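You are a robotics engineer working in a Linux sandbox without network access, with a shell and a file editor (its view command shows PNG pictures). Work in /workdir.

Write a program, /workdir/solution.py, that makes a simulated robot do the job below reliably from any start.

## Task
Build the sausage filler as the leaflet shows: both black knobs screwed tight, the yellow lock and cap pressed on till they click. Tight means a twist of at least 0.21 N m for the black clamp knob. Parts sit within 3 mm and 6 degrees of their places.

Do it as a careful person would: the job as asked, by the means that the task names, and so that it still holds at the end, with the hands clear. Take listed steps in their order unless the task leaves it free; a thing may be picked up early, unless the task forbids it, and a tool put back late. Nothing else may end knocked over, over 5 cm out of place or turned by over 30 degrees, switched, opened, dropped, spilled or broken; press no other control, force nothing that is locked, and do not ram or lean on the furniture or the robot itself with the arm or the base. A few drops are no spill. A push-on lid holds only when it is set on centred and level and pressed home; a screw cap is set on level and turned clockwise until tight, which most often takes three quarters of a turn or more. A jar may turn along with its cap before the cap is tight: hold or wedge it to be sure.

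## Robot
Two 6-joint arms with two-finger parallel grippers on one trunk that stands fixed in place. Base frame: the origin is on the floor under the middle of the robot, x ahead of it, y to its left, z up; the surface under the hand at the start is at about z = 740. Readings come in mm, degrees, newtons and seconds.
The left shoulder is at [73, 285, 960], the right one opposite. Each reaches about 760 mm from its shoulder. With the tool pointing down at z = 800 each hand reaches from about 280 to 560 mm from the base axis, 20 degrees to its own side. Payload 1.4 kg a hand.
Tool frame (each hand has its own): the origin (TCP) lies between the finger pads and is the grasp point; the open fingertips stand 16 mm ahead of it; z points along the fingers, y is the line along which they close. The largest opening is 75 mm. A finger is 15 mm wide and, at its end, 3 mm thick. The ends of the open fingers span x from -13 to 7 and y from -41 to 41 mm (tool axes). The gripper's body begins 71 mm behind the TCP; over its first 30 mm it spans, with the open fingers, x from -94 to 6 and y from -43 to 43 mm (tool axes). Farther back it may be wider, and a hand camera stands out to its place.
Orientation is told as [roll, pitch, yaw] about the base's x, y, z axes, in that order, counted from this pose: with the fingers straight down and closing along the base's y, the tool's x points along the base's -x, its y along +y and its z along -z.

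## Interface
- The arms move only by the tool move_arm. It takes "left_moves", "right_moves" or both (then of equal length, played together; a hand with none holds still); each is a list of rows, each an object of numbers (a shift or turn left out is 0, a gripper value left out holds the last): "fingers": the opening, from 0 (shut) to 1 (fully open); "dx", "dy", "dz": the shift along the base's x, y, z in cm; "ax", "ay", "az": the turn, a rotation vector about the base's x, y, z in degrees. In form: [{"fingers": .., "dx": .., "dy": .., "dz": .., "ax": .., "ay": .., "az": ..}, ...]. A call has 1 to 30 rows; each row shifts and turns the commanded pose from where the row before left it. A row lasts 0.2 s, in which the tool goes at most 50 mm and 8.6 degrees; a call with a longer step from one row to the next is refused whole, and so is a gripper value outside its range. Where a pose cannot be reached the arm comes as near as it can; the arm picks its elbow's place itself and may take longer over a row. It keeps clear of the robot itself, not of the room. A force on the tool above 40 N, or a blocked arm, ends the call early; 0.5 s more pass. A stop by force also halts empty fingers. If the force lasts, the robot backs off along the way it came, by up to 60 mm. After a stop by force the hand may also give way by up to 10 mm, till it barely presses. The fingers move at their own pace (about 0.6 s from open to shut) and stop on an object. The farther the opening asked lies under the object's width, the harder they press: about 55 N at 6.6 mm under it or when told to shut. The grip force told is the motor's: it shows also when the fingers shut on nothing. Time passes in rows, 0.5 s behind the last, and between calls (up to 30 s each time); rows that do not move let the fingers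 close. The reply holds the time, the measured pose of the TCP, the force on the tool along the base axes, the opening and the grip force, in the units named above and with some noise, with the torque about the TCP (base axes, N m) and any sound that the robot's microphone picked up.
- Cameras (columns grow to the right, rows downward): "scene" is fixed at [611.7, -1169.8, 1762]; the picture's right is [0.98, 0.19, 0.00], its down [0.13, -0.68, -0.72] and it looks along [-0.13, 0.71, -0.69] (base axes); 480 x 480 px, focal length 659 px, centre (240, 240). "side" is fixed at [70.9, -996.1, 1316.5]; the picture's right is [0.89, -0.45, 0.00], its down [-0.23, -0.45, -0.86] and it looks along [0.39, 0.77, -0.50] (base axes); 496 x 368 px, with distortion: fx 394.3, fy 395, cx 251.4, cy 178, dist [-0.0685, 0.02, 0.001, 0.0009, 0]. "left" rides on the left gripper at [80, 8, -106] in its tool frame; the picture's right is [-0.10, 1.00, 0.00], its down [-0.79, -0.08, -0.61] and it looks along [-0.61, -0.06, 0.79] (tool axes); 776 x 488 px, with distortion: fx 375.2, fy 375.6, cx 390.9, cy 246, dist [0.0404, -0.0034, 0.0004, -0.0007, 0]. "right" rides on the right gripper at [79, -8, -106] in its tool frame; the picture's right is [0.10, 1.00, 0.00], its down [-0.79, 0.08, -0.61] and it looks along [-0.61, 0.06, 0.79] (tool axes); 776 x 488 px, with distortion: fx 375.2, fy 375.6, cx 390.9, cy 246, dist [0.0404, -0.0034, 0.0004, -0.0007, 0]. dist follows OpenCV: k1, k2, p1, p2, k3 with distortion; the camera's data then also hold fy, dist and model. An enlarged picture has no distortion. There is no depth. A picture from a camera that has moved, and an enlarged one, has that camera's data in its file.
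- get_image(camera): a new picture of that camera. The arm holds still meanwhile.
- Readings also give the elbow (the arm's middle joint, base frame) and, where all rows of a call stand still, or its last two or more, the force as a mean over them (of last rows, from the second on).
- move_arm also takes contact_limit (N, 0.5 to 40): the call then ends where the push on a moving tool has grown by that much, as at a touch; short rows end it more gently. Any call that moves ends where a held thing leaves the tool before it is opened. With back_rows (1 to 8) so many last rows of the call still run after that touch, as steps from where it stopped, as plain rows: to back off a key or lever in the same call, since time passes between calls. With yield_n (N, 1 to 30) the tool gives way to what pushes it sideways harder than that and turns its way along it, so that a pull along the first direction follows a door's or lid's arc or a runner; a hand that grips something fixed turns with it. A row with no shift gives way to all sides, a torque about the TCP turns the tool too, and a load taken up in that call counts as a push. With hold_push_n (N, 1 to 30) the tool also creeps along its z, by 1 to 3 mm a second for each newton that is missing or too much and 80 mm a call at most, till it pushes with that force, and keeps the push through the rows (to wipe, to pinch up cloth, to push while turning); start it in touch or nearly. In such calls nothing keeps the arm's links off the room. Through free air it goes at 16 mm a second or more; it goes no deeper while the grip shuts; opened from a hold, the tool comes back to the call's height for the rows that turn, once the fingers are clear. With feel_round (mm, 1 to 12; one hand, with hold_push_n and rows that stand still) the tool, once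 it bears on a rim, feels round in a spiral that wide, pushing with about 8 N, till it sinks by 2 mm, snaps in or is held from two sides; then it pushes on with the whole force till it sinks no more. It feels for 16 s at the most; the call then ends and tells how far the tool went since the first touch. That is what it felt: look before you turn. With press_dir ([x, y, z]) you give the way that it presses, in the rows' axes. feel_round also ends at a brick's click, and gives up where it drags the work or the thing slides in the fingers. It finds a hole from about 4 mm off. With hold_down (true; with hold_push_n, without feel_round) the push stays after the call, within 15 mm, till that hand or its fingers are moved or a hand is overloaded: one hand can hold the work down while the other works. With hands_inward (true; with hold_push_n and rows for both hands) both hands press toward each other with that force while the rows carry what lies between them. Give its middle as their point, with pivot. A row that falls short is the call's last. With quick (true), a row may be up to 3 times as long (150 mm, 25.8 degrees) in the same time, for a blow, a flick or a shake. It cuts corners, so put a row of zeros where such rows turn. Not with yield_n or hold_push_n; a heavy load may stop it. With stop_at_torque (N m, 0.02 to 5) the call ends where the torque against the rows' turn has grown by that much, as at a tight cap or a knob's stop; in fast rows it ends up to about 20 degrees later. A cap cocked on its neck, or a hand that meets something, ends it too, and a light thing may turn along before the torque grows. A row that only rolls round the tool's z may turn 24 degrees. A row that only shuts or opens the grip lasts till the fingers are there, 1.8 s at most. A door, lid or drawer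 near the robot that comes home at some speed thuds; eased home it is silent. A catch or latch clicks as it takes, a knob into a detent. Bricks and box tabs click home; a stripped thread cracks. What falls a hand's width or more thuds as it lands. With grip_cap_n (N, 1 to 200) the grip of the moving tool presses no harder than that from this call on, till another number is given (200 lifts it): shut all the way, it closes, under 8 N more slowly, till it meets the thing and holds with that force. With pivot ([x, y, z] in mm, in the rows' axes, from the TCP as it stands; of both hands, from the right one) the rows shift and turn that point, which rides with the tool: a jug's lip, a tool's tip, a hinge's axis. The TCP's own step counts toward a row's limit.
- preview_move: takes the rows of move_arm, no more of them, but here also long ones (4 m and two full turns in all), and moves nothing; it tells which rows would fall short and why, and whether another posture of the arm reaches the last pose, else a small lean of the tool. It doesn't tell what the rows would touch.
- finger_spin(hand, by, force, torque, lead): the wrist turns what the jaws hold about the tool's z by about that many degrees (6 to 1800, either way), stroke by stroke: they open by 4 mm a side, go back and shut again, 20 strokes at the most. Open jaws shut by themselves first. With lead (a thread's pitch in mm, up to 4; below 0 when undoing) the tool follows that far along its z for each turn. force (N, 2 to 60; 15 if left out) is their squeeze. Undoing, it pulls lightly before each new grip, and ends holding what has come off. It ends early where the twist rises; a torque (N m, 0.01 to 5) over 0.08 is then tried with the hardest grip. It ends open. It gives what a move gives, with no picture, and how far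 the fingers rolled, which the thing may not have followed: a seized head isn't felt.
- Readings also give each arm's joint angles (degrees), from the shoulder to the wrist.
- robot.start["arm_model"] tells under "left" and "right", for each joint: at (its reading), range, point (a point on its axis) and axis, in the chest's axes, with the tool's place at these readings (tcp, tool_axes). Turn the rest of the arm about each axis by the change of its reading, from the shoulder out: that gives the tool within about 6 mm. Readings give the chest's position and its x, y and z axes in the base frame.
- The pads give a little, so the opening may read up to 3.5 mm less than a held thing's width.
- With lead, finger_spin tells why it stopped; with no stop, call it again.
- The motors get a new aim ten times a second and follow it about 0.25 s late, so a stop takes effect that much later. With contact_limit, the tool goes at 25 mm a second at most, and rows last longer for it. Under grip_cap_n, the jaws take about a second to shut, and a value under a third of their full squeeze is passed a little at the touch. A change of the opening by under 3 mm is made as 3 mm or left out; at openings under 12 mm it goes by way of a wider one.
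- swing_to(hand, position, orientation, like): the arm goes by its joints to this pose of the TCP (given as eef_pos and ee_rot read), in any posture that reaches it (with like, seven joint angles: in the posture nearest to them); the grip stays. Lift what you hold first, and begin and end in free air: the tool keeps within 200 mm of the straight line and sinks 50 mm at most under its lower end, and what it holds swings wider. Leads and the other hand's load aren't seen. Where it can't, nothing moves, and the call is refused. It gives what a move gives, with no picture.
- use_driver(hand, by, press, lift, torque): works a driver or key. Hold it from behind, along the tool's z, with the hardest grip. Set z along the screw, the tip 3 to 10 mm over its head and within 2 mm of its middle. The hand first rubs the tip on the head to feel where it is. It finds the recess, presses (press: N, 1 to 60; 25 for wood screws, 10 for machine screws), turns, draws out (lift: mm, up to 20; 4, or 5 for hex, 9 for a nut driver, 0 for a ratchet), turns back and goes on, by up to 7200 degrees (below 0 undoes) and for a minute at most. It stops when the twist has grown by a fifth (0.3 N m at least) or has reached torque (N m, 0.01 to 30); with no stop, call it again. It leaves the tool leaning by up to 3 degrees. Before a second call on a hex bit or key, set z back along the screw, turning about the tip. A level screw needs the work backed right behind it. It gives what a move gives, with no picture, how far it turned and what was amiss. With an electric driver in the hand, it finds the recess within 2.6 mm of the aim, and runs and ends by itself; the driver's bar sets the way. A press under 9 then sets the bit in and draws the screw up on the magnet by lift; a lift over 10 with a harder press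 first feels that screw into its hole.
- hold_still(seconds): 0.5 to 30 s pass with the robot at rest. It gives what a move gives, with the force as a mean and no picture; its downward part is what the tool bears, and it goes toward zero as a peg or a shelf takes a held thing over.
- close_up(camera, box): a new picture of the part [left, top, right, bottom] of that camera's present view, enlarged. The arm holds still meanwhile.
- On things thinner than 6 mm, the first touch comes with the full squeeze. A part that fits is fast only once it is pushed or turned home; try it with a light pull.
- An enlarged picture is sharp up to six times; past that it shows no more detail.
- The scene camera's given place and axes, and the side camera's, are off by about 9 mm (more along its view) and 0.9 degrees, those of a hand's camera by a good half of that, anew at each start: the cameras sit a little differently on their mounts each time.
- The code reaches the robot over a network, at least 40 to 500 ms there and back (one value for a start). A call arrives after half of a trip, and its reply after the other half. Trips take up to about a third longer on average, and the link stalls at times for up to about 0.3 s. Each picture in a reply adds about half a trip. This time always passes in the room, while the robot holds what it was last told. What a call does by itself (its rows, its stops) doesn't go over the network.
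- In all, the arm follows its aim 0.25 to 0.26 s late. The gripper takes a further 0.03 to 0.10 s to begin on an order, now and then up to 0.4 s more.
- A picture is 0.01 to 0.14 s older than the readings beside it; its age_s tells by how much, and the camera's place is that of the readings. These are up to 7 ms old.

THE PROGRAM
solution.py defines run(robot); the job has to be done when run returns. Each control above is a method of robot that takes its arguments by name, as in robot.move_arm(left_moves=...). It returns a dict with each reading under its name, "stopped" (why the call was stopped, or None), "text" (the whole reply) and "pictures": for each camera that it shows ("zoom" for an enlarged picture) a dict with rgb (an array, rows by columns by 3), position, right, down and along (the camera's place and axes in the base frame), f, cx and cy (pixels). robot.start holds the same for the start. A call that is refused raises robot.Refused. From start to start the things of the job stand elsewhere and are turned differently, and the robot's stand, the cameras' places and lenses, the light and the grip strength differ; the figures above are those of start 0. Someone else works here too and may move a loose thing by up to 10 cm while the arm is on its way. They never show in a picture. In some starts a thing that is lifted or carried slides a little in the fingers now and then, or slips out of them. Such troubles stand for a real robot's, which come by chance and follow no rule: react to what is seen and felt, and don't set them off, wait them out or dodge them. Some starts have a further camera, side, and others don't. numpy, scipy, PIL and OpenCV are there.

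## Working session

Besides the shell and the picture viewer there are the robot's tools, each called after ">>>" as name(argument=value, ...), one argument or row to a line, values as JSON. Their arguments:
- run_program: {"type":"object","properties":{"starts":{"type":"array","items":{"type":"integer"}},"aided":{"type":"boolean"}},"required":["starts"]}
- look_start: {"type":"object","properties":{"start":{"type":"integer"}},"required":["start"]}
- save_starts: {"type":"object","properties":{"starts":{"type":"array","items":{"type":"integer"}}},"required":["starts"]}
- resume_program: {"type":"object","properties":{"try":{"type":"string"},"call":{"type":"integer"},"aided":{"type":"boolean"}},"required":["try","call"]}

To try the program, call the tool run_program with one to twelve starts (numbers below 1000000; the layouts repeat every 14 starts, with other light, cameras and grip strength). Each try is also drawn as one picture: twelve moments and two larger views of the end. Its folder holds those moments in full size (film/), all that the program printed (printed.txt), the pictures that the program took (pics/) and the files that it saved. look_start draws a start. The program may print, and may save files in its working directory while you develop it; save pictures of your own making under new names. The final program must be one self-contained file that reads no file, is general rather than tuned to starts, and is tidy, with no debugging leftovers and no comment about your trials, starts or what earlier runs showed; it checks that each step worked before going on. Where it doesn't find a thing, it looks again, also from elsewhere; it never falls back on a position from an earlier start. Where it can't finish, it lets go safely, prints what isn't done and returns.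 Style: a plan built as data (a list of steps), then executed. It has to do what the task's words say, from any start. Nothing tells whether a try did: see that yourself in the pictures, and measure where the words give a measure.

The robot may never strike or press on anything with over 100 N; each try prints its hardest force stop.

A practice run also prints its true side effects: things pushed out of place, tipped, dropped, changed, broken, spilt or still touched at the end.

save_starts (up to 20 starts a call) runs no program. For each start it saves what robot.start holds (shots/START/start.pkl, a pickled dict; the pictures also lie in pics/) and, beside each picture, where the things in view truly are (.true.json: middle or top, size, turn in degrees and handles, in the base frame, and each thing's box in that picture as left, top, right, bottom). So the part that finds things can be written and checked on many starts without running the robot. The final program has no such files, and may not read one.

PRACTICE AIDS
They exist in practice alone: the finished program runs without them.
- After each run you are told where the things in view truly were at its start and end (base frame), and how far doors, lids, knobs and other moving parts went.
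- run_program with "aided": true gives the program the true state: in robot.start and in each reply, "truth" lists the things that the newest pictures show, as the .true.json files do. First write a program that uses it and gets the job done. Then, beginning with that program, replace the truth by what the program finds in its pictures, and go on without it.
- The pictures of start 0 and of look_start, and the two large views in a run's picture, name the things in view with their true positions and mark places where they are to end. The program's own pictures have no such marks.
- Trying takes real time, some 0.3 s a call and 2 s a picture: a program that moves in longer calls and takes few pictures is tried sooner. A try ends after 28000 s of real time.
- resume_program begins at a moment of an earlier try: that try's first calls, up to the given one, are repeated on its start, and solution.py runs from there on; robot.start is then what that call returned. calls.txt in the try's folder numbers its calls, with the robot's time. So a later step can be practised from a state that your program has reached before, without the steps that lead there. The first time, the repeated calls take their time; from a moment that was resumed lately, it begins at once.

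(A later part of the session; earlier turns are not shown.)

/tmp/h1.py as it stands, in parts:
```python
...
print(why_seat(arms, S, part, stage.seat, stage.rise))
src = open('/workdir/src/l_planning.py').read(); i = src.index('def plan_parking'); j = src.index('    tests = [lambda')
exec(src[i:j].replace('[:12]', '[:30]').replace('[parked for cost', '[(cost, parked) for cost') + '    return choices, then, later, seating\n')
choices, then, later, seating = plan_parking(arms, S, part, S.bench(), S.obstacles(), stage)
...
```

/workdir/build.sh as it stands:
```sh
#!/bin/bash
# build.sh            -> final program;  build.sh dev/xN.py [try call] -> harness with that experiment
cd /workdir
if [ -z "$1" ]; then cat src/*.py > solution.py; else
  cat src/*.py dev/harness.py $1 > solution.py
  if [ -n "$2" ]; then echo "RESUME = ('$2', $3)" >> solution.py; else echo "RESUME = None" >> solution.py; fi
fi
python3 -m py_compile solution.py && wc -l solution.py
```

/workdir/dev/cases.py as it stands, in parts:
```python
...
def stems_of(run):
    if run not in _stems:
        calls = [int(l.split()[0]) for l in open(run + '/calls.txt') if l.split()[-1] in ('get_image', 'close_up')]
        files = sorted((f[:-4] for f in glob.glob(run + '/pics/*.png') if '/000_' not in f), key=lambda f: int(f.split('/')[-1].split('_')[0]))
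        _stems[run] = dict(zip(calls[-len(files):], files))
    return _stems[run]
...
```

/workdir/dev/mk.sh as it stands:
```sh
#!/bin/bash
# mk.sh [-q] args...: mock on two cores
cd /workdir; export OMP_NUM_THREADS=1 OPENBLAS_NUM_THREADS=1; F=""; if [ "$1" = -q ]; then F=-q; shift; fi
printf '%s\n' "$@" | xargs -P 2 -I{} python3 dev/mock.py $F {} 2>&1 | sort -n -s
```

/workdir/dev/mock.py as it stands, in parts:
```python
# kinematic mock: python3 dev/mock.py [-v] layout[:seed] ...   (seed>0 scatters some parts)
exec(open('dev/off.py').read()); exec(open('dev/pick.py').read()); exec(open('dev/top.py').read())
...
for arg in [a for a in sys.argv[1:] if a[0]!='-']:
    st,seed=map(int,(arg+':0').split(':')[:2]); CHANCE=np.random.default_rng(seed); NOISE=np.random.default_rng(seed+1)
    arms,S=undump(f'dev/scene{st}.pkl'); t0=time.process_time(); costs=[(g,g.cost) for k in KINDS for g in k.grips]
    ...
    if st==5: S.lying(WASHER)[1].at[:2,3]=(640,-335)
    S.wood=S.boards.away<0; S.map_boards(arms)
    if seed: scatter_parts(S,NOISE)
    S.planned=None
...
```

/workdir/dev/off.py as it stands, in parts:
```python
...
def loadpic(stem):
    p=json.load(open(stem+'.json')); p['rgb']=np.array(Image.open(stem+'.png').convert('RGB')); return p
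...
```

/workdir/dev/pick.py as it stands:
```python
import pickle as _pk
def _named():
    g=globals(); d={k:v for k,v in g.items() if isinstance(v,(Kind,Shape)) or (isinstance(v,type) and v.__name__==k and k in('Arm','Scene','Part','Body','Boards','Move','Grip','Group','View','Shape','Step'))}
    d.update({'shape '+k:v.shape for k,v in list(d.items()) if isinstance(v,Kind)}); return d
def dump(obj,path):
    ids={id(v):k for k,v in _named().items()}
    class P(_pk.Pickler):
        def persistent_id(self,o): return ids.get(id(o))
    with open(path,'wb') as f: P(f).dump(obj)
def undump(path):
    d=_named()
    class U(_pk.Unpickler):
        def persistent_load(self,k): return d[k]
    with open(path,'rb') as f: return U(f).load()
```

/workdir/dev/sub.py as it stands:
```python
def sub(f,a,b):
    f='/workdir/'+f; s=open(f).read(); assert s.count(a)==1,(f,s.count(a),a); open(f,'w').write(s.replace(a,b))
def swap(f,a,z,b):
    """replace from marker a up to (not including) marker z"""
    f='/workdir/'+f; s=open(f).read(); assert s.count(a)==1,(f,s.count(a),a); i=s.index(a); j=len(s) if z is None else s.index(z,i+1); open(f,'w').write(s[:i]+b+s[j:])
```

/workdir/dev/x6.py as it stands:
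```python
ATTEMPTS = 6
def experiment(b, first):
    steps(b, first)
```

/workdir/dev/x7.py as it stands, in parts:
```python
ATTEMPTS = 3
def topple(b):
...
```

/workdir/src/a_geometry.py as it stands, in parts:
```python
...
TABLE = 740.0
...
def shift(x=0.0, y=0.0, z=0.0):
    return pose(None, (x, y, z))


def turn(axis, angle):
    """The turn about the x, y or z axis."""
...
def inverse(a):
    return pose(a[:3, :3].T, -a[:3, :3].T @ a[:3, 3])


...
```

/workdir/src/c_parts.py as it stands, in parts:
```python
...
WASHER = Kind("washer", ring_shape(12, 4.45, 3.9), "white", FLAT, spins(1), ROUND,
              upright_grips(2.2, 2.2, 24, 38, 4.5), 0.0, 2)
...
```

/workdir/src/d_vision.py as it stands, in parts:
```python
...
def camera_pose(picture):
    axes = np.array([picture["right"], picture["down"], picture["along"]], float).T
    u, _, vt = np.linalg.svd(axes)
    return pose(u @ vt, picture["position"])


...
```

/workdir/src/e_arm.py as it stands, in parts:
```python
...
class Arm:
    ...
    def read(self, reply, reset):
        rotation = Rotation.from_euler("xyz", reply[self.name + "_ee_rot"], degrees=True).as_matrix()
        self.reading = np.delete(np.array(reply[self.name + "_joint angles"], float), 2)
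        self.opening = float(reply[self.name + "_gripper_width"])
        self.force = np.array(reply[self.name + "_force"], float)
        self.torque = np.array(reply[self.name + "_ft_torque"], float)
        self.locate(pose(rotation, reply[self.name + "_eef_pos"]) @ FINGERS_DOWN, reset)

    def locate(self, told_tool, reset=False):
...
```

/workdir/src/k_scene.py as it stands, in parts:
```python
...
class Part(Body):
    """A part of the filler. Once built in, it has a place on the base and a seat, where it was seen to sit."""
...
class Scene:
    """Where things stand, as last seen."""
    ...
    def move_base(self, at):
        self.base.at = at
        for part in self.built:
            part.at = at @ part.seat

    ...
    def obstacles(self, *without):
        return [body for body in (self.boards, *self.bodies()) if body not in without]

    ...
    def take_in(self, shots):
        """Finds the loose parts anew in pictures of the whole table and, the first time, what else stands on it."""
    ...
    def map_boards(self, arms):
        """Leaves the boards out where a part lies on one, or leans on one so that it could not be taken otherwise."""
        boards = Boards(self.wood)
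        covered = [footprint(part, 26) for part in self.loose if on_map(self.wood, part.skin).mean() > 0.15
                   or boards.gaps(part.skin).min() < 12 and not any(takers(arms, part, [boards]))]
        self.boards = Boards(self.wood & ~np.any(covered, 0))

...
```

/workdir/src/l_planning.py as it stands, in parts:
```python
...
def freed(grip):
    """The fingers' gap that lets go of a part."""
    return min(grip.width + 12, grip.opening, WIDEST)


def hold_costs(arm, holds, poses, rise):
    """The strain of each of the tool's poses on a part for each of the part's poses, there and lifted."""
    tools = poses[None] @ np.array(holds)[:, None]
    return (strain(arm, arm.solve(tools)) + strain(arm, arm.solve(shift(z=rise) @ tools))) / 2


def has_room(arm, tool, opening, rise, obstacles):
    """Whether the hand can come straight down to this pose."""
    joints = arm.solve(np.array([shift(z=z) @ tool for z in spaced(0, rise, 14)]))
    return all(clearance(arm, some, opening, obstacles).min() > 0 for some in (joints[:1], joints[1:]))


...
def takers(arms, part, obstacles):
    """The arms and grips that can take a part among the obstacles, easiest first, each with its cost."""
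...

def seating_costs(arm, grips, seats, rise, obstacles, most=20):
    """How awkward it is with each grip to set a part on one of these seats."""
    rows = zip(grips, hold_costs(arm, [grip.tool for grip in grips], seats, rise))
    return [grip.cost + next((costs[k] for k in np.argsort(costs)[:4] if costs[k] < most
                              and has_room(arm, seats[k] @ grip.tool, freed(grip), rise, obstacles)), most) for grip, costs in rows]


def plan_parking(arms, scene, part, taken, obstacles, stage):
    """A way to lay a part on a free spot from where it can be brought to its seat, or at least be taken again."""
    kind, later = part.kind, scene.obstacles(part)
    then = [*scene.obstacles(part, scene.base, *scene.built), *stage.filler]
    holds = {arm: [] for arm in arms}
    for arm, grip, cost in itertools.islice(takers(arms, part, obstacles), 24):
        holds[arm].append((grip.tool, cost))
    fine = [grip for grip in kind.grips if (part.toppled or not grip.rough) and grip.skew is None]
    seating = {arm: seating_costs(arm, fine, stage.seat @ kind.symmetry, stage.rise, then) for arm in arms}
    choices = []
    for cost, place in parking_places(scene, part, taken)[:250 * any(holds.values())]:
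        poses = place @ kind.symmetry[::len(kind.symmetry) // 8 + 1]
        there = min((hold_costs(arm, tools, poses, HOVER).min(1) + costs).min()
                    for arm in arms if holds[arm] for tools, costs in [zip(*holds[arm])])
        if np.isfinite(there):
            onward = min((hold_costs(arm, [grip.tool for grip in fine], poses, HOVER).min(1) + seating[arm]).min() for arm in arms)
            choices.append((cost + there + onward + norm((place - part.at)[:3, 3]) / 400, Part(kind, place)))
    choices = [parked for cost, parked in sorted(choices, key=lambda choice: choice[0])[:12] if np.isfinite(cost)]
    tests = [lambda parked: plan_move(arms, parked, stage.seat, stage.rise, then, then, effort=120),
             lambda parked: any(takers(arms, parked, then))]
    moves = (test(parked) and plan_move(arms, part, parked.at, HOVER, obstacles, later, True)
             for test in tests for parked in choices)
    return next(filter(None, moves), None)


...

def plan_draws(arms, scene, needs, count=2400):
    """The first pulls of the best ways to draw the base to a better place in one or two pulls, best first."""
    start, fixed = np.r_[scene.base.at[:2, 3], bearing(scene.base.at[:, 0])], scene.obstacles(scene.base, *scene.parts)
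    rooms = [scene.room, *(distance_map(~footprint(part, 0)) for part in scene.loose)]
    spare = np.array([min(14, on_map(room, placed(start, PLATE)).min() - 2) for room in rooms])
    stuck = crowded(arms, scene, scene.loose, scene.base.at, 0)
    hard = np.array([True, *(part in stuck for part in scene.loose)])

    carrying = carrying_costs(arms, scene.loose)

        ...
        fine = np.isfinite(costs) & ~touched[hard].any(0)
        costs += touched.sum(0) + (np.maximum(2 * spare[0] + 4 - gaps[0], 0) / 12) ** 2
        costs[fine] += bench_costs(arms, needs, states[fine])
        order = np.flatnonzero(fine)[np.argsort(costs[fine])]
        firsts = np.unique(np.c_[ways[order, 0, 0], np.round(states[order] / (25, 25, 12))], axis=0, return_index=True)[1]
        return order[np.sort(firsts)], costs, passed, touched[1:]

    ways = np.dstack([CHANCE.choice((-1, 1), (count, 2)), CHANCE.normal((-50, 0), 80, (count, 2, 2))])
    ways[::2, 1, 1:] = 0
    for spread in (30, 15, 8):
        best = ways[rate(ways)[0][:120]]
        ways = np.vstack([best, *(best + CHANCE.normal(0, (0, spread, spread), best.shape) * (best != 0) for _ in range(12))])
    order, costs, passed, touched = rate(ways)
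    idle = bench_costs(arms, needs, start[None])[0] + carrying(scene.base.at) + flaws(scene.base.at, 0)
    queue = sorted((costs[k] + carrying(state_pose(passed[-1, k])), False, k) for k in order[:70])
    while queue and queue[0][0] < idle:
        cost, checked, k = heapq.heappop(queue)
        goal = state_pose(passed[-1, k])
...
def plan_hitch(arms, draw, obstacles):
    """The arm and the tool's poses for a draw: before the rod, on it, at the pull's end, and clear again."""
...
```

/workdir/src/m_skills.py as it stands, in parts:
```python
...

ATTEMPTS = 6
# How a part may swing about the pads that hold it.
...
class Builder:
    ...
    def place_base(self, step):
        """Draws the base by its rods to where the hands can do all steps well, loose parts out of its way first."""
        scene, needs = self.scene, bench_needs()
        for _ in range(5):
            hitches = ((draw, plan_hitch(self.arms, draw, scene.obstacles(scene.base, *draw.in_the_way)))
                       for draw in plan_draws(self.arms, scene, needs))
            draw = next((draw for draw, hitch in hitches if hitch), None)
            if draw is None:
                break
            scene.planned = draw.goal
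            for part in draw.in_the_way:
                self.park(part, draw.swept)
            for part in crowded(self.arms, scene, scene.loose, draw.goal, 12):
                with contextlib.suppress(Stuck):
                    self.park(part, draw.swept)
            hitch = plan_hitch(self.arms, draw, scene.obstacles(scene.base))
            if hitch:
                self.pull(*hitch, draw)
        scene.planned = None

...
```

```bash
cd /workdir; export OMP_NUM_THREADS=1 OPENBLAS_NUM_THREADS=1; python3 - <<'EOF'
exec(open('/workdir/dev/sub.py').read())
swap('src/l_planning.py', 'def seating_costs(', 'def plan_parking(', '''def seating_costs(arm, grips, seats, rise, obstacles):
    """How awkward it is to set a part on one of these seats with each grip, or after a change to the best one."""
    costs = [grip.cost + next((row[k] for k in np.argsort(row)[:4] if row[k] < 20
                               and has_room(arm, seats[k] @ grip.tool, freed(grip), rise, obstacles)), 20)
             for grip, row in zip(grips, hold_costs(arm, [grip.tool for grip in grips], seats, rise))]
    return np.minimum(costs, min(costs) + 8)


''')
sub('src/l_planning.py', '''             lambda parked: any(takers(arms, parked, then))]
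''', '''             lambda parked: any(takers([min(arms, key=lambda arm: seating[arm].min())], parked, then)),
             lambda parked: any(takers(arms, parked, then))]
''')
EOF
time python3 /tmp/h1.py | sed -n '1,16p'
```

```text
[(('right', 'BASE'), 16), (('right', 'ok', 18), 9), (('right', 'ok', 23), 4), (('right', 'ok', 0), 3), (('right', 'ok', 10), 3), (('right', 'ok', 15), 2), (('right', 'ok', 26), 2), (('right', 'ok', 34), 1)]
{'left': np.float64(20.10326530612245), 'right': np.float64(1.0049834086424454)}
15.7 [549. 147. 753.] -159 None None left
15.7 [549.  96. 753.] -177 None None left
16.2 [516. 125. 753.] -99 None None left
17.1 [559. 117. 753.] -114 None None left
17.2 [540. 153. 753.] -92 None None left
17.5 [402. 342. 753.] -127 None None left
17.6 [582.  86. 753.] -133 None None left
17.8 [575. 165. 753.] -102 None None left
18.1 [581.  93. 753.] 157 None None left
18.8 [528. 225. 753.] -85 None None left
18.9 [555. 225. 753.] -102 None None left
19.1 [582.  54. 753.] 144 None None left
22.6 [421. 416. 753.] -172 None None left
22.6 [429. 367. 753.] -162 None None left
real	0m2.568s
user	0m2.515s
sys	0m0.052s
```

```bash
cd /workdir; export OMP_NUM_THREADS=1 OPENBLAS_NUM_THREADS=1; python3 - <<'EOF'
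exec(open('/workdir/dev/sub.py').read())
sub('dev/mock.py', "    ok=True\n", "    ok=True\n    if os.environ.get('BASE'):\n        x,y,w=eval(os.environ['BASE']); S.move_base(shift(x,y,TABLE)@turn('z',w)); B.place_base=lambda step: None\n")
sub('dev/mock.py', "CHANCE=np.random.default_rng(seed); NOISE=np.random.default_rng(seed+1)", "CHANCE=np.random.default_rng(abs(seed)); NOISE=np.random.default_rng(abs(seed)+1)")
sub('dev/mock.py', "    if seed: scatter_parts", "    if seed>0: scatter_parts")
EOF
BASE='437,-161,139' python3 dev/mock.py 7 | cut -c1-700; time dev/mk.sh -q 0 1 2 3 4 5 6 7 8 9 10 11 12 13 2>&1 | cut -c1-260 | tail -40
```

```text
7 OK cpu 34 sim 833: park nozzle(l 5.5), park nozzle(r 6.8), nozzle r7>0 c4.7, park lock(r 2.0), lock r26>64 c3.7, ring r41>41 c3.7, barrel r53>53 c5.7, park piston(l 11.5), piston r26>26 c2.0, bridge r18>18 c3.9, washer r18>18 c1.3, washer r41>41 c4.1, knob r34>34 c2.8, turn r195, knob r47>47 c5.7, turn r175, wheel r18>18 c2.3, cap r18>18 c1.6
0 OK cpu 42 sim 763: @(407,-77|-30), 2 parks
1 OK cpu 46 sim 856: @(528,-3|155), @(421,65|171), @(511,59|165), @(423,65|175), @(482,80|180), 1 parks
2 OK cpu 40 sim 776: 2 parks
3 OK cpu 42 sim 756: @(443,-161|-82), 1 parks
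4 OK cpu 51 sim 890: @(476,44|-22), @(423,97|-5), 5 parks
5 OK cpu 40 sim 899: @(585,196|-119), @(435,315|-56), @(423,441|-16), 3 parks
6 OK cpu 43 sim 821: @(403,-66|43), 4 parks
7 OK cpu 52 sim 944: @(480,-118|175), @(435,-178|147), @(438,-164|140), 5 parks
8 OK cpu 43 sim 847: @(377,-54|55), 4 parks
9 OK cpu 42 sim 904: @(632,-69|-66), @(425,-106|-3), 6 parks
10 OK cpu 44 sim 888: @(378,21|36), 5 parks
11 OK cpu 44 sim 833: @(447,-240|-96), 3 parks
12 OK cpu 42 sim 865: @(415,-187|-39), 5 parks
13 OK cpu 39 sim 794: @(426,-57|43), 3 parks
real	5m18.823s
user	10m9.314s
sys	0m10.748s
```

```bash
cd /workdir; export OMP_NUM_THREADS=1 OPENBLAS_NUM_THREADS=1; python3 - <<'EOF'
exec(open('/workdir/dev/sub.py').read())
sub('src/m_skills.py', '''        for _ in range(5):
            hitches = ((draw, plan_hitch(self.arms, draw, scene.obstacles(scene.base, *draw.in_the_way)))
                       for draw in plan_draws(self.arms, scene, needs))
''', '''        for pulls in (2, 2, 2, 1, 1):
            hitches = ((draw, plan_hitch(self.arms, draw, scene.obstacles(scene.base, *draw.in_the_way)))
                       for draw in plan_draws(self.arms, scene, needs, pulls))
''')
sub('src/l_planning.py', '''def plan_draws(arms, scene, needs, count=2400):
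    """The first pulls of the best ways to draw the base to a better place in one or two pulls, best first."""''',
'''def plan_draws(arms, scene, needs, most, count=2400):
    """The first pulls of the best ways to draw the base to a better place in one or at most two pulls, best first."""''')
sub('src/l_planning.py', "    ways[::2, 1, 1:] = 0\n", "    ways[::most, 1, 1:] = 0\n")
sub('dev/x6.py', 'ATTEMPTS = 6', 'ATTEMPTS = 3')
EOF
dev/mk.sh -q 1 1:-1 2>&1 | cut -c1-260; cat > /tmp/h2.py <<'EOF'
exec(open('/workdir/dev/cases.py').read())
run = '048_start61'
D = undump('runs/%s/state_56.pkl' % run); arms, S0 = D['arms'], D['rest']['scene']
st = stems_of('/workdir/runs/' + run); pics = [loadpic(s) for c, s in list(st.items())[6:20]]; shots = []
for k, p in enumerate(pics):
    arm = arms[k % 2]; arm.aim = arm.reading; arm.push = 0 * arm.aim; arm.locate(camera_pose(p) @ inverse(arm.told_mount), True); shots.append((arm, arm.sensed, p))
S = Scene(S0.base.at); S.take_in(shots); S.map_boards(arms)
w = Part(WASHER, shift(660, -310, TABLE)); S.parts.append(w)
dump((arms, S), '/workdir/dev/scene61.pkl')
EOF
python3 /tmp/h2.py; sed -i 's/S.wood=S.boards.away<0; /S.wood=S.boards.away<0 if st<14 else S.wood; /' dev/mock.py; dev/mk.sh 61 61:-1 | cut -c1-600
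```

```text
1:-1 OK cpu 46 sim 854: @(574,16|142), @(391,67|87), 3 parks
1 OK cpu 47 sim 859: @(528,-3|155), @(421,65|171), @(511,59|165), @(429,92|175), @(433,89|171), 1 parks
61 OK cpu 48 sim 915: park barrel(l 2.2), pull l 59, @(592,214|-122), pull l 240, @(444,305|-57), park cap(l 6.9), pull l 80, @(454,239|-44), nozzle l7>0 c3.8, lock r26>64 c4.9, ring l12>12 c2.9, barrel l18>18 c1.9, piston l26>26 c1.8, bridge l41>41 c4.8, washer l34>34 c3.2, park washer(r 3.7), washer l18>18 c1.4, knob l26>26 c2.3, turn l135, knob l10>10 c1.4, turn l195, park wheel(r 4.2), wheel l18>18 c2.2, cap l26>26 c2.1
61:-1 OK cpu 55 sim 891: park barrel(l 1.9), pull l 142, @(473,274|-92), park cap(l 7.5), pull l 53, @(446,258|-79), pull l 113, @(501,299|-49), pull l 100, @(450,253|-19), nozzle l7>0 c2.7, lock l36>54 c4.9, ring l12>12 c3.0, barrel l18>18 c1.7, piston l26>26 c1.9, bridge l41>41 c4.1, washer l34>34 c3.2, park wheel(r 4.2), washer r53>53 c10.5, knob l26>26 c2.3, turn l135, knob l10>10 c1.4, turn l195, wheel l18>18 c2.1, cap l18>18 c1.7
```

View /tmp/mock_61_0.png

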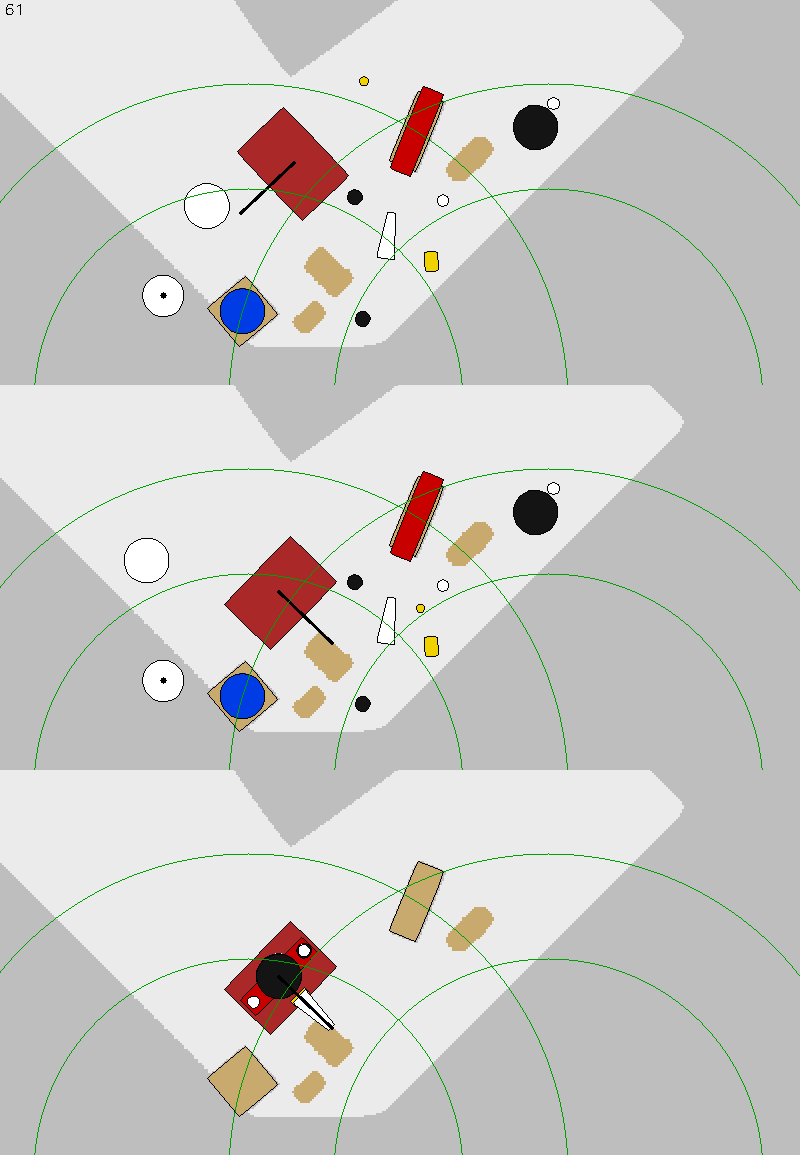

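```bash
cd /workdir; rm -rf /tmp/src_bak10; cp -r src /tmp/src_bak10; ./build.sh; cp solution.py /tmp/solution_A.py; python3 -m pyflakes solution.py 2>/dev/null | head; export OMP_NUM_THREADS=1 OPENBLAS_NUM_THREADS=1; (for s in -1 -2 -3 -4 -5; do for l in 0 1 2 3 4 61 6 7 8 9 10 11 12 13; do nice -n 19 python3 dev/mock.py -q $l:$s 2>&1 | cut -c1-300; done; done > /tmp/mock_bg.txt 2>&1 &) ; free -m | head -2
```

```text
2988 solution.py
               total        used        free      shared  buff/cache   available
Mem:            3984         404        3256          13         610        3580
```

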